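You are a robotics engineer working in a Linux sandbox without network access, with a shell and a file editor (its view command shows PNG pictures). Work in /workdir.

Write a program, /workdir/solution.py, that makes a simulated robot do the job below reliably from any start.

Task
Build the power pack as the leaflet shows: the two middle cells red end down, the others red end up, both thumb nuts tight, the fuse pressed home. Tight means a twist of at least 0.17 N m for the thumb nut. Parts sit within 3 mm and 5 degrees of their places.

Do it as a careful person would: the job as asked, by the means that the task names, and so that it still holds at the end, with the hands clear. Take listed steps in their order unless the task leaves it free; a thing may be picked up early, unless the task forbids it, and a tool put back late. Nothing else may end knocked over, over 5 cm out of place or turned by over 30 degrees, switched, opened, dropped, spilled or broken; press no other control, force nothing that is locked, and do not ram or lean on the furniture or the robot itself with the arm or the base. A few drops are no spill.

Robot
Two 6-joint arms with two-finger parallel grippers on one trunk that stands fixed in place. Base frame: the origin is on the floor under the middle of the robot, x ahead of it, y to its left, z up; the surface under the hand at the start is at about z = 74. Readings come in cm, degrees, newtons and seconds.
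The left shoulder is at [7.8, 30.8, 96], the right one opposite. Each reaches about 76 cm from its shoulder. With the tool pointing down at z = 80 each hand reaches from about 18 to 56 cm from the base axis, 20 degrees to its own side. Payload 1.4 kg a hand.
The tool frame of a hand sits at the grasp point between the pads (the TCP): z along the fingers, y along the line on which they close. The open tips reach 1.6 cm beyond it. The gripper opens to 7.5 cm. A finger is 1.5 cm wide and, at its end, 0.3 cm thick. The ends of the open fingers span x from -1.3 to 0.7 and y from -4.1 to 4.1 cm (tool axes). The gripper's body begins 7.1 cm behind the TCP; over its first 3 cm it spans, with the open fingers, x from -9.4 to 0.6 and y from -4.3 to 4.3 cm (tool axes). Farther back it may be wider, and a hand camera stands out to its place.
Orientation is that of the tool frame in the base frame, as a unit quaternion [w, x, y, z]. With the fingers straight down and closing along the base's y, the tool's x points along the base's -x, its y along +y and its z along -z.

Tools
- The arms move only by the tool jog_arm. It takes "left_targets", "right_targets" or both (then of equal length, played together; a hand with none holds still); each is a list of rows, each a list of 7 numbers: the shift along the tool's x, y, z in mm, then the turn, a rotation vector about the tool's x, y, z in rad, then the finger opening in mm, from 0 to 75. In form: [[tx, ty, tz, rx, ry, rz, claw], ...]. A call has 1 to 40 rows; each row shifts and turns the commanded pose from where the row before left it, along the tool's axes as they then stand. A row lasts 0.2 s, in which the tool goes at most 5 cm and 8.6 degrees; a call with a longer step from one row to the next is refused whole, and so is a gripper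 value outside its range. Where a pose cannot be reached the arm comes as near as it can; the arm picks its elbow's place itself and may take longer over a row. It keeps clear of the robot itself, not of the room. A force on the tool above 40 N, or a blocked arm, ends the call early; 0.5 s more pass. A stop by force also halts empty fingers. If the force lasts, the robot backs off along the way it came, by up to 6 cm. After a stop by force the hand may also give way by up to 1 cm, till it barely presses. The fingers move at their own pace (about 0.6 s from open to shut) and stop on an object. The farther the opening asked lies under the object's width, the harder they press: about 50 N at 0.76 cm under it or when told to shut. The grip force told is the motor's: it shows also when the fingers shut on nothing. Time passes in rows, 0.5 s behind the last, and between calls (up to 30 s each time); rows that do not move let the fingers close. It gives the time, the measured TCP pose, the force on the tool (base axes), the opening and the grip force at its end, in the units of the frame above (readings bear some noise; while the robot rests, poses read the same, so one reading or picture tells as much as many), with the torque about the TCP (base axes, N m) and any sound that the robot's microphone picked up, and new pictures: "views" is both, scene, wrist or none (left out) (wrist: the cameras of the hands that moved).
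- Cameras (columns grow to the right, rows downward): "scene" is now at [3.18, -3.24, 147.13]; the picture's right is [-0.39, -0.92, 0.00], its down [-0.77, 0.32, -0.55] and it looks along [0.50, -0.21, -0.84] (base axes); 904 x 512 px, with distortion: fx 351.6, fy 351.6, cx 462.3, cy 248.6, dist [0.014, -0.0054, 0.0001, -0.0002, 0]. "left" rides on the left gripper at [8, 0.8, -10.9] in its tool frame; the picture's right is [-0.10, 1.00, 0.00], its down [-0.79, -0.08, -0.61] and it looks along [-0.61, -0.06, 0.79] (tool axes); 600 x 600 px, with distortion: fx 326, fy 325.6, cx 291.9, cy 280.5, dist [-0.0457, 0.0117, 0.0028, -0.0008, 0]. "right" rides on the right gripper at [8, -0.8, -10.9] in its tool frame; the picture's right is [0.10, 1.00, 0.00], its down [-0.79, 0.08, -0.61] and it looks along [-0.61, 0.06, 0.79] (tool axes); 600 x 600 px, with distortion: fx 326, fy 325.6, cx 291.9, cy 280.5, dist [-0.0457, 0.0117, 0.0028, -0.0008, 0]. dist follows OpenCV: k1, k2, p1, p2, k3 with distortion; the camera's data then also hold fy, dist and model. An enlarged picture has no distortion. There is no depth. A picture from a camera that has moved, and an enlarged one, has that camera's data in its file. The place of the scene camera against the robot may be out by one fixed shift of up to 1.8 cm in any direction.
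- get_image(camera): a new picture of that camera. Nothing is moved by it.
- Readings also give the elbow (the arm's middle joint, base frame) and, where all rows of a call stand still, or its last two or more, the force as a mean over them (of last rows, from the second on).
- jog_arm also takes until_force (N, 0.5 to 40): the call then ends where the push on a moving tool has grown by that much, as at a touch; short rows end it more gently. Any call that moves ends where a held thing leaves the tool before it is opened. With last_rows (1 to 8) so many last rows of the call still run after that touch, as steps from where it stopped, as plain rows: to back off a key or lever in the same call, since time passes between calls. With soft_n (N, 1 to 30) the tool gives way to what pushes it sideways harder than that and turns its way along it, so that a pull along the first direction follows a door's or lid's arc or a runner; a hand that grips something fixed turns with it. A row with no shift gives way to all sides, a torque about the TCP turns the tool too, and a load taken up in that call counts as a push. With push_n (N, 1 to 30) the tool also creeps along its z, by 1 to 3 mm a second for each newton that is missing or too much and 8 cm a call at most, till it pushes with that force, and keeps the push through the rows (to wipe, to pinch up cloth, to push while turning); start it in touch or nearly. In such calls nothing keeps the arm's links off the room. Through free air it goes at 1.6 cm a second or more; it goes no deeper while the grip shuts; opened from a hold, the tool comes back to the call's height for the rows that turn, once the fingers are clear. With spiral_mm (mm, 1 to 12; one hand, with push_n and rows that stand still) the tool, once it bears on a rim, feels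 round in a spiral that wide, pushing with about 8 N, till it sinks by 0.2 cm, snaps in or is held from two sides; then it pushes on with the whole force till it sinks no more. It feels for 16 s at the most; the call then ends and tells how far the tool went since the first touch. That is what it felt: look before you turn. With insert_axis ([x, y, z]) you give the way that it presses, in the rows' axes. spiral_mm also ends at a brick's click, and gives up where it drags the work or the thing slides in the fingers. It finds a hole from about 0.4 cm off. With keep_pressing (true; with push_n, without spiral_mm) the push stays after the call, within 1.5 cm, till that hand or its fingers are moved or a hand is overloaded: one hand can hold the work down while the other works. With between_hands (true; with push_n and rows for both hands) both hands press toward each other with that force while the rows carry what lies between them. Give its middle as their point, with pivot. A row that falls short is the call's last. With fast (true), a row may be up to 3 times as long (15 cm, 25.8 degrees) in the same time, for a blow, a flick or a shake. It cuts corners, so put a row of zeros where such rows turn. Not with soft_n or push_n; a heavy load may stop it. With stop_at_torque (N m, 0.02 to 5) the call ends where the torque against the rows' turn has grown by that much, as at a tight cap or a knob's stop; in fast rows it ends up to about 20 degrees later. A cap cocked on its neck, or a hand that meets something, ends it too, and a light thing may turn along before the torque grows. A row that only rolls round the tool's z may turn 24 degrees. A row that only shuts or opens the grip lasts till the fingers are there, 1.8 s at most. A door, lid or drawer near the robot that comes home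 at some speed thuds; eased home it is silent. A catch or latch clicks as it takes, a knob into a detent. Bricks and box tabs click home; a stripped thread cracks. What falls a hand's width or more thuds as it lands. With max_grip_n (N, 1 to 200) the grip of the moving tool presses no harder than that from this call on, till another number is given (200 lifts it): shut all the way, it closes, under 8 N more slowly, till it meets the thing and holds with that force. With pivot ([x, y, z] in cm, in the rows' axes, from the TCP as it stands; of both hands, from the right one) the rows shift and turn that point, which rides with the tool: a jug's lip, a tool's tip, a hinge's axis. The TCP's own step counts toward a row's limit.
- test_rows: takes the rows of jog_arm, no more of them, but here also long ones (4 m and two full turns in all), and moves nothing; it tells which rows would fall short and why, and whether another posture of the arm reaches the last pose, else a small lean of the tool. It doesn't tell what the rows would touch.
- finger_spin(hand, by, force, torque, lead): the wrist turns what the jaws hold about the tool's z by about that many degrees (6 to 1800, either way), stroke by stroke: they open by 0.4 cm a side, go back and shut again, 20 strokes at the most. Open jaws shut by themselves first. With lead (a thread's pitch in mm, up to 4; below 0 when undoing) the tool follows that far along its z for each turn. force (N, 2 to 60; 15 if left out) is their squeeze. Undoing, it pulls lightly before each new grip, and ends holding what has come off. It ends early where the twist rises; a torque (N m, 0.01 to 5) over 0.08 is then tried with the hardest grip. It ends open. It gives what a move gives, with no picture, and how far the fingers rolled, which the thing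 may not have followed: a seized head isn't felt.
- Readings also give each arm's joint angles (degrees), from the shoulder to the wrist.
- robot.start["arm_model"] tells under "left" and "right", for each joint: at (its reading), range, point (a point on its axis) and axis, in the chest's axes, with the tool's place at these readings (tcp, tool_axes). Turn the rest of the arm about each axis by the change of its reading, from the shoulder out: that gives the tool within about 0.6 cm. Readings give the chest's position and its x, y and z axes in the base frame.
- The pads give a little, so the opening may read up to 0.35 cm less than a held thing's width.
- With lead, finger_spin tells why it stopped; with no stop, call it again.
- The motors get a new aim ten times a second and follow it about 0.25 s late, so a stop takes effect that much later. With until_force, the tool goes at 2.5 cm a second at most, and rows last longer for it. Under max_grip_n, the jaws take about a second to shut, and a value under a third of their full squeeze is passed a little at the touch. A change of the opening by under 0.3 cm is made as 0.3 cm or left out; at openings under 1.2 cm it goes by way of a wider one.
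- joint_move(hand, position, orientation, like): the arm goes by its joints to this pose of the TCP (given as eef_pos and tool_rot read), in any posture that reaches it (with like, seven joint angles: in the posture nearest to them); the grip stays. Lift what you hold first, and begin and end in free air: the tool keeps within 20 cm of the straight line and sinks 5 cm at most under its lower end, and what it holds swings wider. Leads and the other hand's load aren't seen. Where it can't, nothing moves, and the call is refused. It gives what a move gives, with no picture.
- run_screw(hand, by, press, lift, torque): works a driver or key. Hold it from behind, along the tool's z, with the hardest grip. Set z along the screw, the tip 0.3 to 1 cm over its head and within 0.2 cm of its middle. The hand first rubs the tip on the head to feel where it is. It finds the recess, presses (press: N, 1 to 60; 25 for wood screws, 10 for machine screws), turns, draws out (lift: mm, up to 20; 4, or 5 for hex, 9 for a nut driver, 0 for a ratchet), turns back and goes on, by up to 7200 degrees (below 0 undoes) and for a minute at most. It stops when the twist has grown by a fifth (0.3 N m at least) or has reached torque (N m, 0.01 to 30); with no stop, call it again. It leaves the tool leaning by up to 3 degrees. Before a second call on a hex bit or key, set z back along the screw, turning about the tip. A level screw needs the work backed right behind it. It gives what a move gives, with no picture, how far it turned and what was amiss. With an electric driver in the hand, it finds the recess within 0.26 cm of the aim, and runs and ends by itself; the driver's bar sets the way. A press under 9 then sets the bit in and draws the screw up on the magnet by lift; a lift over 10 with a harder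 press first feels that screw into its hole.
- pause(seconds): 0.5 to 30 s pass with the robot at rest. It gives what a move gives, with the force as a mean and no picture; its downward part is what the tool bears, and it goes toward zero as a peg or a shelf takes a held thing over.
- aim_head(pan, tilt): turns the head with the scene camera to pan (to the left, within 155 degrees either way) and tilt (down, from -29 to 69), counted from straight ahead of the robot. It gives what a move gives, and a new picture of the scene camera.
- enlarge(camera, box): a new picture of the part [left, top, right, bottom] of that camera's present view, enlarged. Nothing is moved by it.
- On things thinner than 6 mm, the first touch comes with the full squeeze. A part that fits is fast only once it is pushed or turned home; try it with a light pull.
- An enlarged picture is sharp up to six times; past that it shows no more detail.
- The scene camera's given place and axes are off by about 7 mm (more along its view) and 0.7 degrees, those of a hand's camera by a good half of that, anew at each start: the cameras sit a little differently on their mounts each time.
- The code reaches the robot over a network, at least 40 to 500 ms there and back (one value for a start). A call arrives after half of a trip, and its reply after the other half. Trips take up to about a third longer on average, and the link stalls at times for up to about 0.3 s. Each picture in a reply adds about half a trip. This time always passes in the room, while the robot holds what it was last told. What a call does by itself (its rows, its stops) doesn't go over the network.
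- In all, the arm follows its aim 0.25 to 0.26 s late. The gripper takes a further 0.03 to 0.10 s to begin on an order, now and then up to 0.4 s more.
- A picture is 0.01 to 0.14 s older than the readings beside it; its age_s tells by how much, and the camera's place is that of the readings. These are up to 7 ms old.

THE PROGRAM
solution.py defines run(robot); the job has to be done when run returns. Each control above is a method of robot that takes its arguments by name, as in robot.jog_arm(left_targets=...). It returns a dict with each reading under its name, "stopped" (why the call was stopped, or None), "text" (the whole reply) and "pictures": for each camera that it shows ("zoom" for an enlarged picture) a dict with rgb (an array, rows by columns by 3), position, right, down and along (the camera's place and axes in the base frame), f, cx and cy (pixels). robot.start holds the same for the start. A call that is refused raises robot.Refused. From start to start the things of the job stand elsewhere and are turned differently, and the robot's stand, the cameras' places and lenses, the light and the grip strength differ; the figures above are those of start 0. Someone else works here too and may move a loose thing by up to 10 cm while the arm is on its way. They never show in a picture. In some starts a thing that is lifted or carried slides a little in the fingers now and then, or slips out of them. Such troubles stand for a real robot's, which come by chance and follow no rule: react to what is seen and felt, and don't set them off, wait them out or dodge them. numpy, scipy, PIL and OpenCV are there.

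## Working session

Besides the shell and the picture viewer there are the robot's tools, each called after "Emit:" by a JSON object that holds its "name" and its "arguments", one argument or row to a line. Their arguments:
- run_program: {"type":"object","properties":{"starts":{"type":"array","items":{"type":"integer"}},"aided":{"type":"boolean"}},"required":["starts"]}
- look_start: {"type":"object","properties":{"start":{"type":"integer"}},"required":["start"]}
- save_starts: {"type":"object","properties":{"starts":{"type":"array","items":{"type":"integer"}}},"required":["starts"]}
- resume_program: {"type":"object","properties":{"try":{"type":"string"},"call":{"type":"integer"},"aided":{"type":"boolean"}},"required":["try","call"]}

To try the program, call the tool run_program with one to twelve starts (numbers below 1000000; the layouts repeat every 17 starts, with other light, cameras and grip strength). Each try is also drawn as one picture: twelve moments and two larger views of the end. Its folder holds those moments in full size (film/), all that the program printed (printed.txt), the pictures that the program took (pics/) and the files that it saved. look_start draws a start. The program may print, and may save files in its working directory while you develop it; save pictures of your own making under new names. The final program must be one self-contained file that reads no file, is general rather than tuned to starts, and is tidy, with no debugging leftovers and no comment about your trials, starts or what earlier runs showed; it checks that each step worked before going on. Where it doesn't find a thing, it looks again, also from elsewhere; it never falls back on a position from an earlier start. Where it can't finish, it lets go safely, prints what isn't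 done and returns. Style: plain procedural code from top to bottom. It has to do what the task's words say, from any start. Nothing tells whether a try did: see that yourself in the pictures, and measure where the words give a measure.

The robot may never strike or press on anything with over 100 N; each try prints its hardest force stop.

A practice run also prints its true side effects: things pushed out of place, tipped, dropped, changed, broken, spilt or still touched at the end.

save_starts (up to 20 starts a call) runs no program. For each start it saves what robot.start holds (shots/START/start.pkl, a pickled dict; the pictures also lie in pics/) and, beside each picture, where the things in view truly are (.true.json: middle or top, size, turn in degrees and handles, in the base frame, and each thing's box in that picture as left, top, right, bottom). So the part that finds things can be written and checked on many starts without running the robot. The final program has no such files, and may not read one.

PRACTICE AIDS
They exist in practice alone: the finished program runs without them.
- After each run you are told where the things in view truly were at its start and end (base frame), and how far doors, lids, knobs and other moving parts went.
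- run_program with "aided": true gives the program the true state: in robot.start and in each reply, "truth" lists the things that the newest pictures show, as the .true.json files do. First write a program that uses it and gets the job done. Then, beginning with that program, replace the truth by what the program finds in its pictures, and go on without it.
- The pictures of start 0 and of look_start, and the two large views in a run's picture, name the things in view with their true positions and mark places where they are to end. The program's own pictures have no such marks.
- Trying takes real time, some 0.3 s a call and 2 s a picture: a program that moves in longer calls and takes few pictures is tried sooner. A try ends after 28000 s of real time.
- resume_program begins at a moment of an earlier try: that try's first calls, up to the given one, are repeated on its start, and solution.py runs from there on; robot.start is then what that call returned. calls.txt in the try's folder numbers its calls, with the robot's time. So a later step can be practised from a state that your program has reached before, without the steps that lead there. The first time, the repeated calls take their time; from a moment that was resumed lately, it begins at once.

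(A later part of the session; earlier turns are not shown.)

```bash
cd /workdir/dev; cat src/g_scene.py src/h_plan.py
```

```text
# ----------------------------------------------------------------------------- the view from the head

BENCH = np.array([(x, y, TABLE) for x in (16, 45, 74) for y in (-58, 36)] + [(72, 0, TABLE + 30)])


def overview(robot):
    """One sharp picture of the bench, pieced together from enlargements of the head's view."""
    wide = robot.aim_head(pan=-8, tilt=52)["pictures"]["scene"]
    height, width = wide["rgb"].shape[:2]
    uv = project(wide, move_points(inv(camera_frame(wide)), BENCH))
    low, high = np.maximum(uv.min(0), 0), np.minimum(uv.max(0), (width, height))
    zoom, tile = 3, (high - low) / 2
    f, centre = zoom * wide["f"], zoom * (np.array([wide["cx"], wide["cy"]]) - low)
    size = tuple((zoom * (high - low)).astype(int).tolist())
    total, weight = np.zeros(size[::-1] + (3,), np.float32), np.full(size[::-1] + (1,), 1e-6, np.float32)
    for corner in itertools.product((0, 1), repeat=2):
        box = np.r_[low + tile * corner - 6, low + tile * corner + tile + 6].clip(0, (width, height) * 2)
        piece = robot.enlarge(camera="scene", box=box.astype(int).tolist())["pictures"]["zoom"]
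        k = f / piece["f"]
        M = np.array([(k, 0, centre[0] - k * piece["cx"]), (0, k, centre[1] - k * piece["cy"])])
        layers = cv2.warpAffine(np.dstack([piece["rgb"], np.ones(piece["rgb"].shape[:2])]).astype(np.float32), M, size)
        total, weight = total + layers[..., :3], weight + layers[..., 3:]
    return dict(wide, rgb=total / weight, f=f, cx=centre[0], cy=centre[1])


# ----------------------------------------------------------------------------- finding things
# A thing is a dict with its kind and its pose. For each kind: its shape, the turn about z after which it is the
# same again, and the ways it may lie on the table, each with the solid whose colour gives it away.

def lying(solid, R=None, height=0.0):
    return dict(solid=solid, pose=pose(R, (0, 0, height)))


KINDS = {
    "base": dict(shape=BASE, period=360, ways=[lying(BASE[2])]),
    "leaflet": dict(shape=LEAFLET, period=360, ways=[]),
    "rest": dict(shape=REST, period=360, ways=[lying(REST[0])]),
    "holder": dict(shape=HOLDER, period=180, ways=[lying(HOLDER[1])]),
    "frame": dict(shape=FRAME, period=180, ways=[lying(FRAME[1])]),
    "board": dict(shape=BOARD, period=360, ways=[lying(BOARD[0], rx(roll), 0.5) for roll in (0, -30, 30)]),
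    "wide cap": dict(shape=WIDE, period=180, ways=[lying(WIDE[0])]),
    "narrow cap": dict(shape=NARROW, period=180, ways=[lying(NARROW[0])]),
    "fuse": dict(shape=FUSE, period=180, ways=[lying(FUSE[0], rx(90), 0.45)]),
    "cell": dict(shape=CELL, period=0, ways=[lying(CELL[1], height=0.2)]),
    "nut": dict(shape=NUT, period=0, ways=[lying(NUT[0])]),
}
COUNTS = {"board": 1, "rest": 1, "wide cap": 1, "narrow cap": 1, "cell": 6, "holder": 1, "frame": 1, "fuse": 1, "nut": 2}
SUPPORT = {"cell": "holder", "holder": "cell", "board": "rest", "rest": "board"}
MAP_CORNER, MAP_SIZE, MAP_SCALE = np.array([14.0, -64.0]), (272, 432), 4


def shape_of(thing):
    return KINDS[thing["kind"]]["shape"]


def middle_of(thing):
    corners = corners_of(shape_of(thing), thing["pose"])
    return (corners.min(0) + corners.max(0)) / 2


def plan_view(picture, height):
    """The picture as a map of the level plane at this height over the table."""
    x, y = np.meshgrid(*(np.arange(n) / MAP_SCALE + c for n, c in zip(MAP_SIZE, MAP_CORNER)))
    uv = project(picture, move_points(inv(picture["frame"]), np.dstack([x, y, np.full(x.shape, TABLE + height)])))
    return sample(picture["image"], uv) * in_picture(picture, uv)[..., None]


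def footprint(corners, mask=None):
    """Marks on a map the ground below these corners."""
    mask = np.zeros(MAP_SIZE[::-1], np.uint8) if mask is None else mask
    outline = cv2.convexHull(((corners[:, :2] - MAP_CORNER) * MAP_SCALE).round().astype(np.int32))
    return cv2.fillConvexPoly(mask, outline, 1)


def lightness(view):
    light = view.mean(2)
    return light / (np.median(light[light > 0]) if light.any() else 1.0)


def bare_ground(picture):
    """A map of where the picture shows an even grey, as of the bare table."""
    view = plan_view(picture, 0)
    light = cv2.GaussianBlur(lightness(view), (0, 0), 0.8)
    slope = np.hypot(*np.gradient(np.log(light + 0.1)))
    return ((likeness(view)[..., COLOURS.index("grey")] > 0.9) & (light > 0.6) & (slope < 0.035)).astype(np.uint8)


def largest_patch(mask):
    _, labels, stats, _ = cv2.connectedComponentsWithStats(cv2.morphologyEx(mask, cv2.MORPH_OPEN, np.ones((7, 7))))
    return (labels == 1 + stats[1:, cv2.CC_STAT_AREA].argmax()).astype(np.uint8)


def table_top(picture):
    """A map of the ground behind the table's front edge."""
    patch = largest_patch(bare_ground(picture))
    return np.maximum.accumulate(np.broadcast_to(patch.max(0), patch.shape), axis=1)


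def image_on_table(picture, thing):
    """The places on the table that lie behind a thing's corners, as the camera sees them."""
    eye = picture["frame"][:3, 3]
    rays = corners_of([s for s in shape_of(thing) if s["colour"] != "none"], thing["pose"]) - eye
    return eye + rays * (TABLE - eye[2]) / rays[:, 2:]


def colour_peaks(picture, way, ground, count):
    """The poses on this ground at which a patch of colour best fills the outline of a way's solid."""
    solid = way["solid"]
    corners, colour = move_points(way["pose"], solid["corners"]), solid["colour"]
    centre = corners.mean(0)
    view = plan_view(picture, (centre[2] + corners[:, 2].max()) / 2)
    amount, light = likeness(view)[..., COLOURS.index(colour)] * ground, lightness(view)
    known = np.ones_like(light)
    if colour == "black":
        amount *= np.clip((0.6 - light) / 0.1, 0, 1) * (light > 0)
    if colour == "white":
        known = (amount * (light > 0.45)).astype(np.float32)
        amount = np.log(light + 0.01) / 0.3

    def mean_under(kernel):
        share = cv2.filter2D(known, -1, kernel / kernel.sum())
        return cv2.filter2D((amount * known).astype(np.float32), -1, kernel / kernel.sum()) / np.maximum(share, 0.01), share

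    half, yaws, answers = int((solid["radius"] + 1.2) * MAP_SCALE), range(0, 180, 10), []
    for yaw in yaws:
        outline = (((corners - centre) @ rz(yaw).T)[:, :2] * MAP_SCALE + half).round().astype(np.int32)
        inside = cv2.fillConvexPoly(np.zeros((2 * half + 1,) * 2, np.float32), cv2.convexHull(outline), 1)
        around = cv2.dilate(inside, np.ones((9, 9)))
        for x, y, r in solid["holes"] if colour == "white" else ():
            cv2.circle(inside, (rz(yaw)[:2, :2] @ (x, y) * MAP_SCALE + half).round().astype(int).tolist(), int(r * MAP_SCALE), 0, -1)
        (within, seen), (beyond, seen_around) = mean_under(inside), mean_under(around - inside)
        answers.append((within - beyond) * seen * seen_around)
    best, turn = np.max(answers, 0), np.argmax(answers, 0)
    rows, columns = np.nonzero((best == cv2.dilate(best, np.ones((7, 7)))) & (best > 0.12) & (ground > 0))
    return [(np.r_[MAP_CORNER + np.array([columns[k], rows[k]]) / MAP_SCALE, TABLE], yaws[turn[rows[k], columns[k]]],
             pose(p=-centre * (1, 1, 0)) @ way["pose"]) for k in np.argsort(-best[rows, columns])[:count]]


def in_sight(picture, T, radius, things):
    """The solids, in the camera's frame, that are seen in about the same direction as a ball at T."""
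    view = inv(picture["frame"])
    centre = (view @ T)[:3, 3]
    solids = []
    for s in [s for thing in things for s in placed(shape_of(thing), view @ thing["pose"])]:
        middle = move_points(s["frame"], s["middle"])
        apart = np.linalg.norm(unit(middle) - unit(centre))
        if apart < s["radius"] / np.linalg.norm(middle) + radius / np.linalg.norm(centre):
            solids.append(s)
    return solids + placed(ROBOT_PLATE, view) + picture.get("own", [])


def fit(picture, shape, T, about, spread, others, reaches=(0.6, 0.25)):
    """Refines a pose in the robot's frame, which may be off by spread along and about the axes of the frame about."""
    local, expected = inv(about) @ T, inv(picture["frame"]) @ about
    A = expected
    for reach in reaches:
        A, score, count = refine(picture, placed(shape, local), A, expected, spread, others, reach)
    return rigid(picture["frame"] @ A @ local), score * min(1.0, count / 25)


def track(picture, shape, T, turns, reach, things, spread, axes=np.eye(3), slack=0.25):
    """Finds a shape near pose T, shifted within the xy plane of the axes and turned about their z.

    Gives its pose and its score."""
    view, corners = inv(picture["frame"]), corners_of(shape, np.eye(4))
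    middle = (corners.min(0) + corners.max(0)) / 2
    about = pose(axes, move_points(T, middle))
    others = in_sight(picture, about, np.linalg.norm(corners - middle, axis=1).max() + reach, things)
    starts = [view @ about @ pose(rz(turn)) @ inv(about) @ T for turn in turns]
    best = (T, 0.0)
    for _, A in search(picture, shape, starts, grid(reach, slack) @ (view[:3, :3] @ axes).T, others, slack, 4):
        A = picture["frame"] @ A
        found = fit(picture, shape, A, pose(axes, move_points(A, middle)), spread, others, (2.5 * slack, 0.25))
        best = max(best, found, key=lambda f: f[1])
        if best[1] > 0.85:
            break
    return best


def leeway(kind):
    """How far the height and tilt of a part on the table may differ from what is expected."""
    return {"board": (1, 1, 0.6, 8, 8, 8), "cell": (1, 1, 0.2, 0.7, 0.7, 1)}.get(kind, (1, 1, 0.1, 0.7, 0.7, 8))


def spot(picture, kind, things, table, count=1, spread=None, least=0.58):
    """Looks on the table for up to count more things of a kind, apart from those known. Gives their poses."""
    taken = np.zeros(MAP_SIZE[::-1], np.uint8)
    for thing in things:
        if thing["kind"] != SUPPORT.get(kind) and thing["pose"][2, 3] < TABLE + 4:
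            footprint(corners_of(shape_of(thing), thing["pose"]), taken)
    found = []
    for way in KINDS[kind]["ways"]:
        turns = [turn + more for turn in (0, 90, 180, 270) for more in (-14, -7, 0, 7, 14)]
        if way["pose"][2, 2] ** 2 > 0.99:
            turns = [turn for turn in turns if turn < KINDS[kind]["period"] - 20] or [0]
        for place, yaw, T in colour_peaks(picture, way, table * (1 - taken), count + 5):
            if sum(score > 0.8 for _, score in found) >= count:
                break
            reach, slack = (4.5, 0.4) if way["solid"]["radius"] > 5 else (1.2, 0.25)
            found.append(track(picture, KINDS[kind]["shape"], pose(rz(yaw), place) @ T, turns, reach, things,
                               spread or leeway(kind), slack=slack))
            found.sort(key=lambda f: -f[1])
            places = [middle_of(dict(kind=kind, pose=T)) for T, _ in found]
            found = [f for k, f in enumerate(found) if all(np.linalg.norm(places[k] - p) > 1.6 for p in places[:k])]
    return [T for T, score in found[:count] if score > least]


def level(T):
    """A pose that stands flat on the table below T."""
    return pose(rz(np.degrees(np.arctan2(T[1, 0], T[0, 0]))), (T[0, 3], T[1, 3], TABLE))


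def chart_bench(bench, picture):
    """Finds the leaflet, the table top and all things on it, and notes where the table is bare."""
    things, table = bench["things"], table_top(picture)
    T, score = track(picture, LEAFLET, pose(p=things[0]["pose"][:3, 3] + (12, 0, 0)), range(-12, 13, 4), 22, things,
                     (2, 2, 0.1, 0.5, 0.5, 4), slack=0.7)
    if score > 0.5:
        things.append(dict(kind="leaflet", pose=T))
        table *= 1 - cv2.dilate(footprint(image_on_table(picture, things[-1])), np.ones((3, 3)))
    bench["table"] = table
    find_missing(bench, picture, COUNTS)
    bare = bare_ground(picture)
    for thing in things:
        shade = np.r_[image_on_table(picture, thing), corners_of(shape_of(thing), thing["pose"])]
        bare |= cv2.dilate(footprint(shade), np.ones((17, 17))) * (thing["kind"] != "leaflet")
    bench["bare"] = largest_patch(cv2.medianBlur(bare, 7) * table)


def find_missing(bench, picture, kinds):
    """Looks in a picture for the things of these kinds that are not known yet."""
    for kind in kinds:
        missing = COUNTS[kind] - sum(thing["kind"] == kind for thing in bench["things"])
        if missing:
            found = spot(picture, kind, bench["things"], bench["table"], missing)
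            bench["things"] += [dict(kind=kind, pose=T) for T in found]


# ----------------------------------------------------------------------------- grips

def grips(R, floor, width, leans, flips=(0,), final=False):
    """Ways to hold a part. R has z toward the hand and y along the closing; the fingertips end at the point floor.

    Each grip gives the tool's pose in the part's frame."""
    ways = []
    for flip, lean in itertools.product(flips, leans):
        hand = pointing(flip, lean)
        lowest = min((hand @ (x, 0, TIP))[2] for x in FINGER[0][1:3])
        tool_pose = pose(R, floor) @ pose(hand, (-(hand @ (0, 0, TIP - 0.3))[0], 0, -lowest))
        ways.append(dict(tool=tool_pose, up=R[:, 2], width=width, lean=lean, final=final and -15 < lean < 35,
                         cost=(abs(lean - 4) / 25) ** 2))
    return ways


LEANS = (0, 10, 20, 30, 40, -10, -20, -30)
UPRIGHT, ACROSS = np.eye(3), rz(90)
GRIPS = {
    "base": [g for x, y in POSTS for g in grips(UPRIGHT, (x, y, 3.3), 1.12, (10, 20, 30, 42), range(30, 390, 60))],
    "cell": grips(UPRIGHT, (0, 0, 4.7), 1.84, LEANS, final=True) + grips(rx(180), (0, 0, 1.8), 1.84, LEANS, final=True)
            + [g for z in (1.4, 5.1) for g in grips(ry(90), (-0.8, 0, z), 1.84, (0, 20, 40, -20), (0, 180))],
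    "frame": grips(UPRIGHT, (0, 0, 0), 5.94, LEANS, final=True),
    "wide cap": grips(UPRIGHT, (0, 0, 0.15), 5.9, LEANS, final=True) + grips(ACROSS, (0, 0, 0.15), 5.2, LEANS),
    "narrow cap": grips(UPRIGHT, (0, 0, 0.15), 5.9, LEANS, final=True) + grips(ACROSS, (0, 0, 0.15), 2.5, LEANS),
    "board": grips(UPRIGHT, (0, 0, 1.85), 1.17, LEANS, (0, 180), True)
             + grips(ACROSS, (0, 0, 1.8), 3.38, LEANS, (0, 180), True),
    "nut": grips(UPRIGHT, (0, 0, 0.25), 2.38, (0,), final=True) + grips(UPRIGHT, (0, 0, 0.2), 2.38, LEANS[1:]),
    "fuse": grips(rx(-90) @ ACROSS, (0, -0.45, 2.0), 2.88, LEANS, (0, 180))
            + grips(UPRIGHT, (0, 0, 2.0), 0.9, (0, 10, 20), final=True),
}
for ways in GRIPS.values():
    for number, way in enumerate(ways):
        way["name"] = number
PLAY = 1.4


def likenesses(kind, T, step=15):
    """The poses at which a part is the same as at T."""
    return [T @ pose(rz(turn)) for turn in range(0, 360, KINDS[kind]["period"] or step)]


# ----------------------------------------------------------------------------- planning

ROBOT_BODY = moved(body_of(ROBOT_PLATE), np.eye(4))


@functools.lru_cache(None)
def kind_body(kind):
    return body_of([s for s in KINDS[kind]["shape"] if np.ptp(s["corners"][:, 2]) > 0.05])


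def other_arm(bench, arm):
    return bench["arms"][arm is bench["arms"][0]]


def without(things, skip):
    return [thing for thing in things if not any(thing is other for other in skip)]


def standing(bench, but=()):
    """The known things that are in no hand, but these."""
    return without(bench["things"], list(but) + [arm["held"] for arm in bench["arms"]])


def obstacles(bench, but=()):
    return [moved(kind_body(thing["kind"]), thing["pose"]) for thing in standing(bench, but)] + [ROBOT_BODY]


def hand_at(T, opening):
    return moved(hand_body(round(min(opening, 7.5), 1)), T)


def arm_bodies(arm, T):
    """The hand at pose T and what it holds."""
    bodies = [hand_at(T, max(arm["width"], arm["claw"]))]
    return bodies + ([moved(kind_body(arm["held"]["kind"]), T @ arm["hold"])] if arm["held"] else [])


def strain(margin):
    """The cost of coming within so many degrees of a joint's limit."""
    return 4 / (min(margin, 25) + 2)


def stance(hand, kind, T, grip, around, play=PLAY, rise=3.5, near=None):
    """The best pose for a hand on a part at T with a grip, its fingers open by play; or None.

    Gives its cost, the part's pose that fits the grip, and the tool's pose."""
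    options = []
    for A in likenesses(kind, T):
        up = A[:3, :3] @ grip["up"]
        if up[2] > 0.75 and room(hand, A @ grip["tool"]) > 2:
            margin = min(room(hand, pose(p=height * up) @ A @ grip["tool"]) for height in (0, rise))
            change = 0 if near is None else np.linalg.norm(difference(near, A @ grip["tool"])[3:])
            options += [(grip["cost"] + strain(margin) + change, A, up)] if margin > 2 and change < 0.7 else []
    best = None
    for cost, A, up in sorted(options, key=lambda option: option[0]):
        if best and cost >= best["cost"]:
            break
        body = hand_at(A @ grip["tool"], grip["width"] + play)
        space = gap(body, around, 1.2) if body["low"][2] > TABLE - 0.15 else 0
        if space > 0.1 and gap(moved(body, pose(p=rise * up)), around, 1.0) > 0.1:
            cost += 0.25 / space
            if not best or cost < best["cost"]:
                best = dict(cost=cost, hand=hand, grip=grip, part=A, tool=A @ grip["tool"], up=up)
    return best


@functools.lru_cache(None)
def meetings(kind, giver, give, take):
    """The easiest poses at which a part can pass from one hand's grip to the other's. The grips are told by name."""
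    give, take, taker = GRIPS[kind][give], GRIPS[kind][take], OTHER[giver]
    holding, options = hand_at(give["tool"], give["width"] + 0.8), []
    turns = [turn for turn in likenesses(kind, np.eye(4), 30)
             if all(gap(hand_at(pose(p=back * turn[:3, :3] @ take["up"]) @ turn @ take["tool"], take["width"] + PLAY),
                        [holding], 1) > 0.45 for back in (0, 1.5, 3))]
    for x, swing, dip, roll in itertools.product((29, 35), (-30, -10, 10, 30), (-10, 5, 20, 40), range(0, 360, 30)):
        A = pose(rz(swing + 90 * SIDE[taker]) @ ry(90 + dip) @ rz(roll), (x, 0, TABLE + 16))
        margin = room(giver, A)
        for turn in turns if margin > 8 else ():
            T = A @ inv(give["tool"])
            options.append((min(margin, room(taker, T @ turn @ take["tool"])), T, turn))
    return sorted((option for option in options if option[0] > 8), key=lambda option: -option[0])[:12]


def meeting(kind, giver, give, take, around):
    """Where two hands can pass a part from the grip give to the grip take, or None."""
    for _, T, turn in meetings(kind, giver, give["name"], take["name"]):
        for lift in (-3, 0, 3, 6, 9):
            P = pose(p=lift * UP) @ T
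            back = pose(p=3 * (P @ turn)[:3, :3] @ take["up"])
            poses = [(giver, P @ give["tool"])] + [(OTHER[giver], A @ P @ turn @ take["tool"]) for A in (np.eye(4), back)]
            margin = min(room(hand, A) for hand, A in poses)
            if margin > 7 and all(body["low"][2] > TABLE + 3 and gap(body, around) > 2.5
                                  for body in (hand_at(A, 5) for _, A in poses)):
                return dict(part=P, turn=turn, take=take, cost=3 * strain(margin))
    return None


def onward(job, hand, grip):
    """How a part gets to its seat from a grip of a hand: by this hand, or passed to the other. None if neither."""
    key = (hand, grip["name"])
    if key not in job["ways"]:
        way = next((s for s in job["seatings"] if s["hand"] == hand and s["grip"] is grip), None)
        takers = [s for s in job["seatings"] if s["hand"] != hand and s["grip"]["up"] @ grip["up"] < 0.5]
        for seating in takers if not way and job["kind"] in ("cell", "fuse") else ():
            if not way or 3.3 + seating["cost"] < way["cost"]:
                place = meeting(job["kind"], hand, grip, seating["grip"], job["around"])
                if place and (not way or 3 + seating["cost"] + place["cost"] < way["cost"]):
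                    way = dict(cost=3 + seating["cost"] + place["cost"], meeting=place)
        job["ways"][key] = way
    return job["ways"][key]


def make_job(bench, kind, goal, rise):
    """What is to be planned for a part that belongs at goal: all ways to hold it there, the best first."""
    around = obstacles(bench)
    seatings = [stance(hand, kind, goal, grip, around, 0.6, rise) for hand in SIDE for grip in GRIPS[kind] if grip["final"]]
    return dict(kind=kind, around=around, ways={}, seatings=sorted(filter(None, seatings), key=lambda s: s["cost"]))


def best_pick(kind, T, around, job=None):
    """The best way to pick up a part at T, with what follows for the job counted in; or None."""
    picks = filter(None, (stance(hand, kind, T, grip, around) for hand in SIDE for grip in GRIPS[kind]))
    best = None
    for pick in sorted(picks, key=lambda p: p["cost"]):
        if best and pick["cost"] >= best["total"]:
            break
        way = job and onward(job, pick["hand"], pick["grip"])
        pick.update(total=pick["cost"] + (way["cost"] if way else 8 if job else 0), leads_on=bool(way))
        best = min(best or pick, pick, key=lambda p: p["total"])
    return best


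def free_ground(bench, but=()):
    """A map of how far each place on the table is from anything else, in cm."""
    taken = 1 - bench["bare"]
    for thing in standing(bench, but):
        footprint(corners_of(shape_of(thing), thing["pose"]), taken)
    taken[:, :int((20 - MAP_CORNER[0]) * MAP_SCALE)] = 1
    return cv2.distanceTransform(1 - (taken | bench["reserved"]), cv2.DIST_L2, 5) / MAP_SCALE


def on_map(chart, points):
    index = ((np.asarray(points)[..., :2] - MAP_CORNER) * MAP_SCALE).round().astype(int).clip(0, np.subtract(MAP_SIZE, 1))
    return chart[index[..., 1], index[..., 0]]


def resting_place(bench, arm, job=None):
    """Where to put down what a hand holds: near by, with room around it, and so that the job can go on from there."""
    part, grip, here = arm["held"], arm["grip"], tool(arm)[:3, 3]
    kind, around, free = part["kind"], obstacles(bench), free_ground(bench)
    flat = max((way["pose"] @ pose(rz(turn)) for way in KINDS[kind]["ways"] for turn in (0, 180)),
               key=lambda T: (T[:3, :3] @ grip["up"])[2])
    points = move_points(pose(flat[:3, :3]), kind_body(kind)["points"])
    points -= np.r_[(points.min(0) + points.max(0))[:2] / 2, 0]
    offset = points[0] - flat[:3, :3] @ kind_body(kind)["points"][0] + (0, 0, TABLE - points[:, 2].min())
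    places = np.array(list(itertools.product(np.arange(24, 60, 1.5), np.arange(-42, 42, 1.5), [0])))
    reaches = np.array([np.hypot(places[:, 0] - 6, places[:, 1] - 30 * side) for side in (-1, 1)])
    costs = (np.hypot(*(places - here)[:, :2].T) / 40 + np.maximum(reaches.min(0) - 40, 0) / 4
             + np.maximum(reaches.max(0) - 44, 0) / (8 if job else 60) + 4 / np.clip(on_map(free, places), 0.1, 8))
    best, tried = None, []
    for k in np.argsort(costs):
        if len(tried) == 10 or (best and best["leads_on"] and len(tried) > 1):
            break
        yaws = [yaw for yaw in range(0, 360 if KINDS[kind]["period"] or flat[2, 2] ** 2 < 0.5 else 1, 20)
                if on_map(free, points[::5] @ rz(yaw).T + places[k]).min() > 1.8]
        if not yaws or any(np.linalg.norm(places[k] - p) < 5 for p in tried):
            continue
        tried.append(places[k])
        puts = [stance(arm["hand"], kind, pose(rz(yaw), places[k]) @ pose(flat[:3, :3], offset), grip, around)
                for yaw in yaws]
        for put in sorted(filter(None, puts), key=lambda s: s["cost"])[::1 if job else 99]:
            again = best_pick(kind, put["part"], around, job)
            if again:
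                put.update(total=costs[k] + put["cost"] + again["total"], leads_on=again["leads_on"] or not job)
                best = min(best or put, put, key=lambda s: s["total"])
    return best


def raised(hand, q, height):
    """Joint angles near q with the tool at no less than this height, drawn in as far as the reach asks."""
    T = forward(hand, q)
    inward = unit(np.array([6 - T[0, 3], 30 * SIDE[hand] - T[1, 3], 0]))
    for pull in range(0, 16, 2):
        A = pose(p=max(height - T[2, 3], 0) * UP + pull * inward) @ T
        if room(hand, A) > 1:
            return inverse(hand, A)
    return q + (0, -max(height - T[2, 3], 0), 0, 0, 0, 0)


def route(bench, arm, goal):
    """Joint angles along a way to the joint angles goal that keeps the hand and its load off everything."""
    hand, other = arm["hand"], other_arm(bench, arm)
    around = obstacles(bench) + arm_bodies(other, tool(other))

    def clearance(T):
        return min(min(gap(body, around), body["low"][2] - TABLE) for body in arm_bodies(arm, T))

    ends = [(T[:3, 3], clearance(T)) for T in (tool(arm), forward(hand, goal))]
    best = (-np.inf, None)
    for height, home in [(h, ()) for h in (0, 8, 12, 16, 20, 25, 30)] + [(h, (park_pose(hand),)) for h in (0, 16, 24)]:
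        corners = np.array([arm["q"], raised(hand, arm["q"], TABLE + height), *home, raised(hand, goal, TABLE + height), goal])
        for _ in range(2):
            cut = np.stack([0.8 * corners[:-1] + 0.2 * corners[1:], 0.2 * corners[:-1] + 0.8 * corners[1:]], 1)
            corners = np.r_[corners[:1], cut.reshape(-1, 6), corners[-1:]]
        path = [q for a, b in zip(corners, corners[1:]) if abs(a - b).max() > 1e-6 for q in between(a, b)] or [goal]
        spare = 0.0
        for q in path:
            T = forward(hand, q)
            needed = min(2.4, *(room_there - 0.2 + 0.25 * np.linalg.norm(T[:3, 3] - place) for place, room_there in ends))
            spare = min(spare, clearance(T) - needed)
            if spare < best[0]:
                break
        best = max(best, (spare, path), key=lambda option: option[0])
        if spare == 0:
            break
    if best[0] < -1.6:
        raise Trouble("there is no free way for the %s hand" % hand)
    return best[1]
```

```bash
cd /workdir/dev; cat src/i_hand.py src/j_build.py exp/common.py exp/e11.py exp/e12.py build.sh
```

```text
# ----------------------------------------------------------------------------- moving about

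def move(arm, path, speed, **options):
    stopped = drive(arm, paced(arm, path, speed), **options)
    if stopped:
        raise Trouble("the %s hand was stopped: %s" % (arm["hand"], stopped))


def glide(arm, T, speed=8.0, **options):
    """Moves the tool along a straight line."""
    path = straight(arm["hand"], tool(arm), T)
    if path is None:
        raise Trouble("a move leaves the %s arm's reach" % arm["hand"])
    move(arm, path, speed, **options)


def park(bench, arm):
    if abs(arm["q"] - park_pose(arm["hand"])).max() > 4:
        move(arm, route(bench, arm, park_pose(arm["hand"])), 24)


def travel(bench, arm, T, alone=True):
    """Takes a hand to a pose through free air, by itself unless the other hand is to stay."""
    if room(arm["hand"], T) < -1:
        raise Trouble("a place is out of the %s arm's reach" % arm["hand"])
    if alone:
        park(bench, other_arm(bench, arm))
    move(arm, route(bench, arm, inverse(arm["hand"], T)), 24)


def lifted(T, height, up=UP):
    return pose(p=height * up) @ T


# ----------------------------------------------------------------------------- close looks

def company(bench, but=()):
    """All known things but these, with the poses of the held ones brought up to date."""
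    for arm in bench["arms"]:
        if arm["held"]:
            arm["held"]["pose"] = tool(arm) @ arm["hold"]
    return without(bench["things"], but)


def forget(bench, thing):
    bench["things"] = without(bench["things"], [thing])


def close_look(bench, arm, things, margin):
    """A picture of these things from a hand, in which the other hand is known to be in the way."""
    company(bench)
    picture = look(arm, np.concatenate([corners_of(shape_of(thing), thing["pose"]) for thing in things]), margin)
    other = other_arm(bench, arm)
    if np.linalg.norm(tool(other)[:3, 3] - tool(arm)[:3, 3]) < 25:
        picture["own"] += placed(hand_outline(round(other["width"], 1)), inv(picture["frame"]) @ tool(other))
    return picture


def locate(bench, picture, thing, reach):
    """Finds a thing on the table again, within reach of where it was. Tells whether it is there."""
    kind = thing["kind"]
    turns = (0, -7, 7) if KINDS[kind]["period"] or thing["pose"][2, 2] ** 2 < 0.5 else (0,)
    T, score = track(picture, shape_of(thing), thing["pose"], turns, reach, company(bench, [thing]),
                     np.maximum(leeway(kind), (1, 1, 0.3, 1.2, 1.2, 1)), slack=0.2)
    if score > 0.55:
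        thing["pose"] = T
    return score > 0.55


def see_hold(bench, arm, picture, margin=0.05):
    """Measures how a part lies between the fingers. A new pose must fit better than the last by margin."""
    part, hand = arm["held"], tool(arm)
    shape, T, rest = shape_of(part), hand @ arm["hold"], company(bench, [part])
    others = in_sight(picture, T, 8, rest)
    best = (T, fit(picture, shape, T, hand, (1e-3,) * 6, others, (0.1,))[1] + margin)
    if best[1] < 1:
        best = max(best, fit(picture, shape, T, hand, (0.2, 0.15, 0.2, 1, 2.5, 1), others, (0.4, 0.2)), key=lambda f: f[1])
    if best[1] < 0.75:
        slid, score = track(picture, shape, T, (0, -8, 8, -16, 16), 1.5, rest, (0.5, 0.5, 0.15, 1, 1, 6),
                            hand[:3, :3] @ rx(90), 0.15)
        best = max(best, (slid, score - 0.08), key=lambda f: f[1])
    if best[1] < 0.4:
        raise Trouble("the %s is not seen between the fingers" % part["kind"])
    arm["hold"] = inv(hand) @ best[0]


def mounted(bench):
    """The parts that sit on the base."""
    return [thing for thing in bench["things"] if "seat" in thing]


def set_base(bench, T):
    bench["base"]["pose"] = T
    for thing in mounted(bench):
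        thing["pose"] = T @ thing["seat"]


def see_pack(bench, picture, reach=0.0):
    """Measures the pose of the base with all that sits on it: afresh within reach, or else with care from the last."""
    T, rest = bench["base"]["pose"], company(bench, [bench["base"]] + mounted(bench))
    shape = BASE + [s for thing in mounted(bench) for s in placed(shape_of(thing), thing["seat"])]
    found, score = fit(picture, shape, T, T @ pose(p=5 * UP), (0.2, 0.2, 0.15, 0.5, 0.5, 0.8) if not reach
                       else (0.6, 0.6, 0.4, 1.5, 1.5, 3), in_sight(picture, T, 11, rest), (max(reach / 4, 0.3), 0.2))
    if score < 0.7 and reach:
        found, score = max((found, score), track(picture, shape, T, (0, -6, 6), reach, rest, (1, 1, 0.4, 1.5, 1.5, 5)),
                           key=lambda f: f[1])
    if score < 0.5 and reach:
        raise Trouble("the base is not where it was")
    if score >= 0.5:
        set_base(bench, found)


# ----------------------------------------------------------------------------- picking up and putting down

def grasp(arm, part, grip, T, up, rise):
    """Comes onto a part along up, to tool pose T, and shuts the fingers on it."""
    for height in (rise, 2.0):
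        above = lifted(T, height, up)
        if np.linalg.norm(np.cross(tool(arm)[:3, 3] - above[:3, 3], up)) > 0.25 or height < rise:
            glide(arm, above)
        glide(arm, T, 6, free=False)
        miss = difference(tool(arm), T)
        if (abs(miss[:3]) < (0.25, 0.35, 0.25)).all():
            break
    if abs(miss[:3]).max() > 0.5:
        raise Trouble("the fingers do not get round the %s" % part["kind"])
    set_fingers(arm, 0)
    if not -0.45 < arm["width"] - grip["width"] < 0.25:
        set_fingers(arm, grip["width"] + PLAY)
        glide(arm, lifted(tool(arm), rise, up))
        raise Trouble("the fingers did not shut on the %s" % part["kind"])
    offset = difference(tool(arm), T) * (1, 0, 1, 0, 1, 0)
    arm.update(held=part, grip=grip, hold=nudge(np.eye(4), offset) @ inv(grip["tool"]))


def release(arm, up, rise, play=PLAY):
    """Opens the fingers and draws them off along up."""
    arm["held"] = None
    set_fingers(arm, arm["grip"]["width"] + play)
    glide(arm, lifted(tool(arm), rise, up), 7)


def pick_up(bench, part, plan):
    """Picks up a part from the table as planned, after a close look at it and at what is next to it."""
    arm, grip, kind = bench["arms"][plan["hand"] == "left"], plan["grip"], part["kind"]
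    arm["claw"] = min(grip["width"] + PLAY, 7.5)
    travel(bench, arm, lifted(plan["tool"], 3.5, plan["up"]))
    near = [thing for thing in standing(bench, [part, bench["base"]] + mounted(bench)) if thing["kind"] != "leaflet"
            and gap(hand_at(plan["tool"], arm["claw"]), [moved(kind_body(thing["kind"]), thing["pose"])]) < 1.5]
    picture = close_look(bench, arm, [part], 3.5)
    if not locate(bench, picture, part, 2.0):
        forget(bench, part)
        raise Trouble("the %s is not where it was" % kind)
    for thing in near:
        locate(bench, picture, thing, 1.2)
    fresh = stance(arm["hand"], kind, part["pose"], grip, obstacles(bench, [part]), near=plan["tool"])
    if not fresh:
        raise Trouble("there is no room for the fingers round the %s" % kind)
    grasp(arm, part, grip, fresh["tool"], fresh["up"], 3.5)
    glide(arm, lifted(tool(arm), 3.0), 7)
    see_hold(bench, arm, close_look(bench, arm, [part], 1.5), -0.05)
    return arm


def put_down(bench, arm, job=None):
    """Sets what a hand holds on a free spot of the table."""
    part, put = arm["held"], resting_place(bench, arm, job)
    if not put:
        raise Trouble("there is no place to put the %s down" % part["kind"])
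    travel(bench, arm, lifted(put["part"], 2.0) @ inv(arm["hold"]))
    see_hold(bench, arm, close_look(bench, arm, [part], 1.5))
    glide(arm, lifted(put["part"], -0.25) @ inv(arm["hold"]), 4, free=False)
    part["pose"] = pose(put["part"][:3, :3], (tool(arm) @ arm["hold"])[:3, 3])
    release(arm, UP, 3.5)


def hand_over(bench, giver, place):
    """Passes a part to the other hand, which takes it from another side."""
    taker, part, take = other_arm(bench, giver), giver["held"], place["take"]
    travel(bench, giver, place["part"] @ inv(giver["hold"]))
    see_hold(bench, giver, close_look(bench, giver, [part], 1.5))
    taker["claw"] = take["width"] + PLAY
    T = tool(giver) @ giver["hold"] @ place["turn"]
    travel(bench, taker, T @ lifted(take["tool"], 3.5, take["up"]), alone=False)
    picture = close_look(bench, taker, [part], 2.5)
    T, score = track(picture, shape_of(part), T, (0,), 1.5, [], (0.6, 0.6, 0.3, 0.5, 0.5, 0.5), picture["frame"][:3, :3], 0.15)
    if score < 0.5:
        raise Trouble("the %s hand does not see the %s that it is to take" % (taker["hand"], part["kind"]))
    grasp(taker, part, take, T @ take["tool"], T[:3, :3] @ take["up"], 3.5)
    release(giver, (tool(giver) @ giver["hold"])[:3, :3] @ giver["grip"]["up"], 4.0)
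    park(bench, giver)
    return taker


# ----------------------------------------------------------------------------- the leaflet's steps
# For each part: its seat on the base, how far above that it first touches, and how high it is brought in.

def step(name, kind, at, entry, rise, R=None):
    return dict(name=name, kind=kind, seat=pose(R, at), entry=entry, rise=rise)


STEPS = [step("middle cell %d" % (k + 1), "cell", (*at, 7.7), 1.35, 7.5, rx(180)) for k, at in enumerate(SOCKETS[:2])]
STEPS += [step("outer cell %d" % (k + 1), "cell", (*at, 1.2), 1.35, 7.5) for k, at in enumerate(SOCKETS[2:])]
STEPS += [step("spacer frame", "frame", (0, 0, 6.25), 3.65, 5.2),
          step("wide cap", "wide cap", (-COLUMN / 2, 0, 7.05), 0.65, 3.8),
          step("narrow cap", "narrow cap", (COLUMN, 0, 7.05), 0.65, 3.8),
          step("board", "board", (0, 0, 7.05), 2.85, 4.4)]
STEPS += [step("thumb nut %d" % (k + 1), "nut", (*at, 8.65), 1.25, 3.5) for k, at in enumerate(POSTS)]
STEPS += [step("fuse", "fuse", (0, 0, 8.73), 1.19, 3.5)]


def loose(bench, kind):
    return [thing for thing in standing(bench) if thing["kind"] == kind and "seat" not in thing]


def fetch(bench, step):
    """Gets a part for a step into a grip from which it can be seated. Gives the arm and its seating."""
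    kind = step["kind"]
    job = make_job(bench, kind, bench["base"]["pose"] @ step["seat"], step["rise"])
    if not job["seatings"]:
        raise Trouble("no hand can reach the place of the %s" % step["name"])
    arm = next((arm for arm in bench["arms"] if arm["held"]), None)
    for _ in range(8):
        way = arm and onward(job, arm["hand"], arm["grip"])
        if way and "meeting" in way:
            arm = hand_over(bench, arm, way["meeting"])
        elif way:
            return arm, way
        elif arm:
            arm = put_down(bench, arm, job)
        else:
            picks = [(best_pick(kind, part["pose"], obstacles(bench, [part]), job), part) for part in loose(bench, kind)]
            picks = [(plan, part) for plan, part in picks if plan]
            if not picks:
                raise Trouble("no %s can be picked up" % kind)
            plan, part = min(picks, key=lambda pick: pick[0]["total"])
            arm = pick_up(bench, part, plan)
    raise Trouble("the %s does not get into a grip that fits its place" % kind)


def open_bench(robot):
    """Parks the arms, calibrates them and the head's camera by the base, and finds all things."""
    arms = [make_arm(robot, hand) for hand in ("right", "left")]
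    for arm in arms:
        move(arm, between(arm["q"], park_pose(arm["hand"])), 20)
    picture = prepare(overview(robot))
    seen = spot(picture, "base", [], table_top(picture), spread=(2, 2, 2, 0.7, 0.7, 8), least=0.6)
    if not seen:
        raise Trouble("the base is not in sight")
    base = dict(kind="base", pose=calibrate(arms, level(seen[0]))[0])
    bench = dict(robot=robot, arms=arms, base=base, things=[base], head_error=base["pose"] @ inv(seen[0]),
                 reserved=np.zeros(MAP_SIZE[::-1], np.uint8))
    chart_bench(bench, dict(picture, frame=bench["head_error"] @ picture["frame"]))
    return bench

import pickle,time,os,sys,base64,zlib
np.set_printoptions(precision=2,suppress=True,linewidth=200)
NAME={'base':'pack base','cell':'cell','frame':'spacer frame','wide cap':'wide contact cap','narrow cap':'narrow contact cap','board':'protection board','nut':'thumb nut','fuse':'fuse'}
DBG=dict(t=0,n=0,calls=0,truth=None,pics=[],shots=True,keep=True)
LOG=open('log.txt','w')
def log(*a): print('[%d|%.0f]'%(DBG['calls'],DBG['t']),*a,file=LOG,flush=True)
def say(*a): log(*a); print('[%.0f]'%DBG['t'],*a)
class Spy:
    def __init__(s,r): s.r=r; s.start=r.start; s.Refused=r.Refused
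    def __getattr__(s,k):
        f=getattr(s.r,k)
        def g(**kw):
            out=f(**kw); DBG['calls']+=1; DBG['t']=out.get('time_s',DBG['t']); DBG['last']=out
            if out.get('truth'): DBG['truth']=out['truth']
            if out.get('stopped'): log('STOP',k,out['stopped'])
            if k in('finger_spin',) or kw.get('spiral_mm'): log('TEXT',out['text'][:900].replace('\n',' | '))
            for key in out:
                if 'sound' in key or 'heard' in key: log('SOUND',out[key])
            return out
        return g
def truth(name,t=None,all=False):
    t=t or DBG['truth'] or []; t=t['things'] if isinstance(t,dict) else t
    return [x for x in t if all or x['name']==name]
def tpose(t): return pose(rz(t['yaw']),(*t['centre'][:2],t['foot_top_z'][0]))
def dd(A,B):
    d=difference(A,B); return np.r_[d[:3],np.degrees(d[3:])].round(2)
def shot(pic,items,label):
    if not DBG['shots']: return
    im=(255*(np.clip(pic['image'],0,255)/255)**.8).astype(np.uint8)[...,::-1].copy(); view=inv(pic['frame'])
    for k,(shape,T,others) in enumerate(items):
        p,o,c,b=contour(shape,view@T,others)
        for u in project(pic,move_points(view@T,p)):
            if abs(u).max()<5000: cv2.circle(im,(int(u[0]*16),int(u[1]*16)),14,[(255,0,255),(0,255,255),(255,255,0)][k%3],-1,cv2.LINE_AA,4)
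    cv2.putText(im,'%d %s'%(DBG['calls'],label),(5,22),0,.7,(0,255,255),2)
    DBG['n']+=1
    if DBG.get('keep'): pickle.dump((dict(pic,image=pic['image'].round().clip(0,255).astype(np.uint8),items=None),items,label,DBG.get('seats')),open('p%03d.pkl'%DBG['n'],'wb'))
    cv2.imwrite('d%03d_%d.jpg'%(DBG['n'],DBG['calls']),im,[1,85])
_fit=fit; _track=track
def fit(picture,shape,T,about,spread,others,reaches=(.6,.25)):
    out=_fit(picture,shape,T,about,spread,others,reaches); DBG['fits']=DBG.get('fits',[])[-20:]+[(out[1],out[0],shape,others)]; return out
def track(picture,shape,T,turns,reach,things,spread,axes=np.eye(3),slack=0.25):
    out=_track(picture,shape,T,turns,reach,things,spread,axes,slack)
    if 'own' in picture: DBG['tracks']=DBG.get('tracks',[])[-1:]+[(picture,shape,T,turns,reach,[dict(t) for t in things],spread,axes,slack)]
    return out
def dump(bench):
    save(bench,'end%d'%DBG['calls']); pickle.dump(DBG.get('tracks'),open('tracks%d.pkl'%DBG['calls'],'wb'))
def traced(name):
    f=globals()[name]
    def g(*a,**k):
        log('>',name,*[x.get('hand') or x.get('name') or x.get('kind') for x in a if isinstance(x,dict) and 'things' not in x and 'image' not in x])
        return f(*a,**k)
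    globals()[name]=g
for _n in ('pick_up','put_down','hand_over'): traced(_n)
def best_fit(T):
    c=[f for f in DBG['fits'] if np.allclose(f[1],T,atol=2e-3)]
    return c[-1] if c else max(DBG['fits'],key=lambda f:f[0])
_see_hold=see_hold
def see_hold(bench,arm,picture,margin=.05):
    DBG['fits']=[]; h=arm['hold']
    try: _see_hold(bench,arm,picture,margin)
    finally:
        s,T,shape,others=best_fit(tool(arm)@arm['hold'])
        log('  hold',arm['held']['kind'],'score',[round(f[0],2) for f in DBG['fits']],'change',dd(np.eye(4),arm['hold']@inv(h)),'vs grip',dd(np.eye(4),arm['hold']@arm['grip']['tool']),'w',arm['width'])
        picture['items']=[(shape,T,others)]
        if picture['f']>650 or s<.6: shot(picture,picture['items'],'hold %.2f'%s)
_see_pack=see_pack
def see_pack(bench,picture,reach=0.0):
    DBG['fits']=[]; B=bench['base']['pose']; DBG['seats']=[(t['kind'],t['seat']) for t in mounted(bench)]
    try: _see_pack(bench,picture,reach)
    finally:
        s,T,shape,others=best_fit(bench['base']['pose'])
        log('  pack score',[round(f[0],2) for f in DBG['fits']],'change',dd(B@pose(p=5*UP),bench['base']['pose']@pose(p=5*UP)))
        shot(picture,picture.get('items',[])+[(shape,T,others)],'pack %.2f'%s)
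_locate=locate
def locate(bench,picture,thing,reach):
    DBG['fits']=[]; A=thing['pose']; ok=_locate(bench,picture,thing,reach)
    if DBG['fits']:
        s,T,shape,others=best_fit(thing['pose'])
        log('  locate',thing['kind'],ok,[round(f[0],2) for f in DBG['fits']],'moved',thing['pose'][:3,3]-A[:3,3],'turn',dd(A,thing['pose'])[3:],'at',thing['pose'][:3,3])
        if reach>1.5: shot(picture,[(shape,T,others)],'locate %.2f'%s)
    return ok
_grasp=grasp
def grasp(arm,part,grip,T,up,rise):
    try: _grasp(arm,part,grip,T,up,rise)
    finally: log('  grasp',arm['hand'],part['kind'],'lean',grip['lean'],'miss',dd(tool(arm),T),'w',arm['width'],'q',arm['q'].round())
def save(bench,name):
    b=dict(bench,robot=None,arms=[dict(a,robot=None,reply=None,lens=dict(a['lens'],rgb=np.zeros(a['lens']['rgb'].shape[:2]+(0,)))) for a in bench['arms']])
    pickle.dump((b,DBG['calls']),open('%s.pkl'%name,'wb')); log('SAVED',name,'call',DBG['calls'])
def load(robot,path):
    b,DBG['calls']=pickle.loads(zlib.decompress(base64.b64decode(STATE))) if path is None else pickle.load(open(path,'rb'))
    b['robot']=robot
    for t in b['things']:
        t['pose']=rigid(t['pose'])
        if 'seat' in t: t['seat']=rigid(t['seat'])
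    for a in b['arms']:
        a['robot']=robot; OFFSET[a['hand']]=a['offset']
        if a['held']: a['grip']=GRIPS[a['held']['kind']][a['grip']['name']]
    return b
_overview=overview
def overview(robot):
    p=_overview(robot); pickle.dump(dict(pic=dict(p,rgb=p['rgb'].round().astype(np.uint8)),truth=truth(None,all=True)),open('ov%d.pkl'%DBG['calls'],'wb')); return p
def seat0(bench,arm,step,seating,off=(0,0),careful=True,let_go=True,start=True):
    part,base=arm['held'],bench['base']
    local=min(likenesses(step['kind'],step['seat'],5),key=lambda A:np.linalg.norm(difference(base['pose']@A,seating['part'])[3:]))
    aim=lambda h: base['pose']@pose(p=(*off,h))@local@inv(arm['hold'])
    def miss(): 
        P=inv(base['pose'])@tool(arm)@arm['hold']; low=min((0,6.5*(part['kind']=='cell')),key=lambda z:move_points(P,(0,0,z))[2])
        return np.r_[move_points(P,(0,0,low))-move_points(local,(0,0,low)),np.degrees(rotvec(P[:3,:3]@local[:3,:3].T))].round(2)
    def sight(reach=0):
        p=close_look(bench,arm,[part,base],.5+reach); see_hold(bench,arm,p); see_pack(bench,p,reach); log('  miss',miss())
    if start:
        side=0 if step['kind'] not in('frame','board','wide cap') else 8
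        T=aim(step['rise'])
        if side:
            T=max((T@pose(p=(0,s*side,0)) for s in (-1,1)),key=lambda A:room(arm['hand'],A)-.01*A[0,3])
        travel(bench,arm,T); sight(2)
        glide(arm,aim(step['rise']))
    glide(arm,aim(step['entry']+.5)); sight()
    if careful:
        ok=settle(arm,aim(step['entry']+.3),.07); log('  settled',ok,miss())
    m0=miss()
    for h in (step['entry']-.7,-.25):
        h=max(h,-.25)
        glide(arm,aim(h),3,free=False); log('  down',round(h,2),miss(),arm['reply'][arm['hand']+'_force'])
        if miss()[2]>max(h,0)+.45: say('BLOCKED',step['name'],m0,miss()); sight(); glide(arm,aim(step['entry']+1.2)); return False
        if h<=-.25: break
    if not let_go:
        say('IN',step['name'],m0,miss()); glide(arm,aim(step['entry']+1.2)); return True
    sight(); part['seat']=local; set_base(bench,base['pose'])
    release(arm,UP,4.0,1.0)
    p=close_look(bench,arm,[base],1); see_pack(bench,p,1)
    T,sc=track(p,shape_of(part),base['pose']@local,(0,),1,company(bench,[part]),(.5,.5,.4,3,3,5),slack=.15)
    say(step['name'],'seated',m0,round(sc,2),dd(base['pose']@local,T)); return True
def run(robot):
    robot=Spy(robot); bench=load(robot,FROM) if FROM else open_bench(robot); save(bench,'s0')
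    for k,step in list(enumerate(STEPS[:10]))[len(mounted(bench)):]:
        try:
            arm,way=fetch(bench,step); save(bench,'f%d'%k)
            for j in range(2):
                if seat0(bench,arm,step,way,careful=k>5,start=j==0): break
            else: dump(bench); return
            save(bench,'s%d'%(k+1))
        except Trouble as e:
            say('TROUBLE',e); dump(bench); return
FROM=None
def run(robot):
    robot=Spy(robot); bench=load(robot,'/workdir/runs/017_start9/f6.pkl'); step=STEPS[6]
    arm,seating=fetch(bench,step); part,base=arm['held'],bench['base']; h=arm['hand']
    local=min(likenesses(step['kind'],step['seat'],5),key=lambda A:np.linalg.norm(difference(base['pose']@A,seating['part'])[3:]))
    aim=lambda z,off=(0,0): base['pose']@pose(p=(*off,z))@local@inv(arm['hold'])
    def miss(): 
        P=inv(base['pose'])@tool(arm)@arm['hold']
        return np.r_[P[:3,3]-local[:3,3],np.degrees(rotvec(P[:3,:3]@local[:3,:3].T))].round(2)
    def sight(reach=0):
        p=close_look(bench,arm,[part,base],.5+reach); see_hold(bench,arm,p); see_pack(bench,p,reach)
    T=aim(step['rise']); travel(bench,arm,T@pose(p=(0,8,0))); sight(2)
    glide(arm,aim(step['rise'])); glide(arm,aim(4.6)); sight()
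    for dip,off in ((0,(0,0)),(0,(.1,0)),(0,(-.1,0)),(0,(0,.1)),(0,(0,-.1)),(0,(.18,0)),(0,(-.18,0)),(0,(0,.18)),(0,(0,-.18))):
        t0=DBG['t']; ok=settle(arm,aim(3.95,off),.06); m0=miss()
        glide(arm,aim(3.0,off),3,free=False); m1=miss()
        say(off,ok,'%.0fs'%(DBG['t']-t0),m0,'->',m1,arm['reply'][h+'_force'])
        glide(arm,aim(4.6),5); sight()
    ok=settle(arm,aim(3.95),.06)
    for z in (3.0,1.8,.8,-.25):
        glide(arm,aim(z),3,free=False); say(z,miss(),arm['reply'][h+'_force'])
        if miss()[2]>max(z,0)+.45: sight(); return
    sight(); part['seat']=local; release(arm,UP,4.0,1.0); p=close_look(bench,arm,[base],1); see_pack(bench,p,1); save(bench,'s7')
#!/bin/bash
cd /workdir/dev
cat src/*.py ${1:+exp/common.py exp/$1.py} > /workdir/solution.py
python3 -m py_compile /workdir/solution.py && wc -l /workdir/solution.py
```

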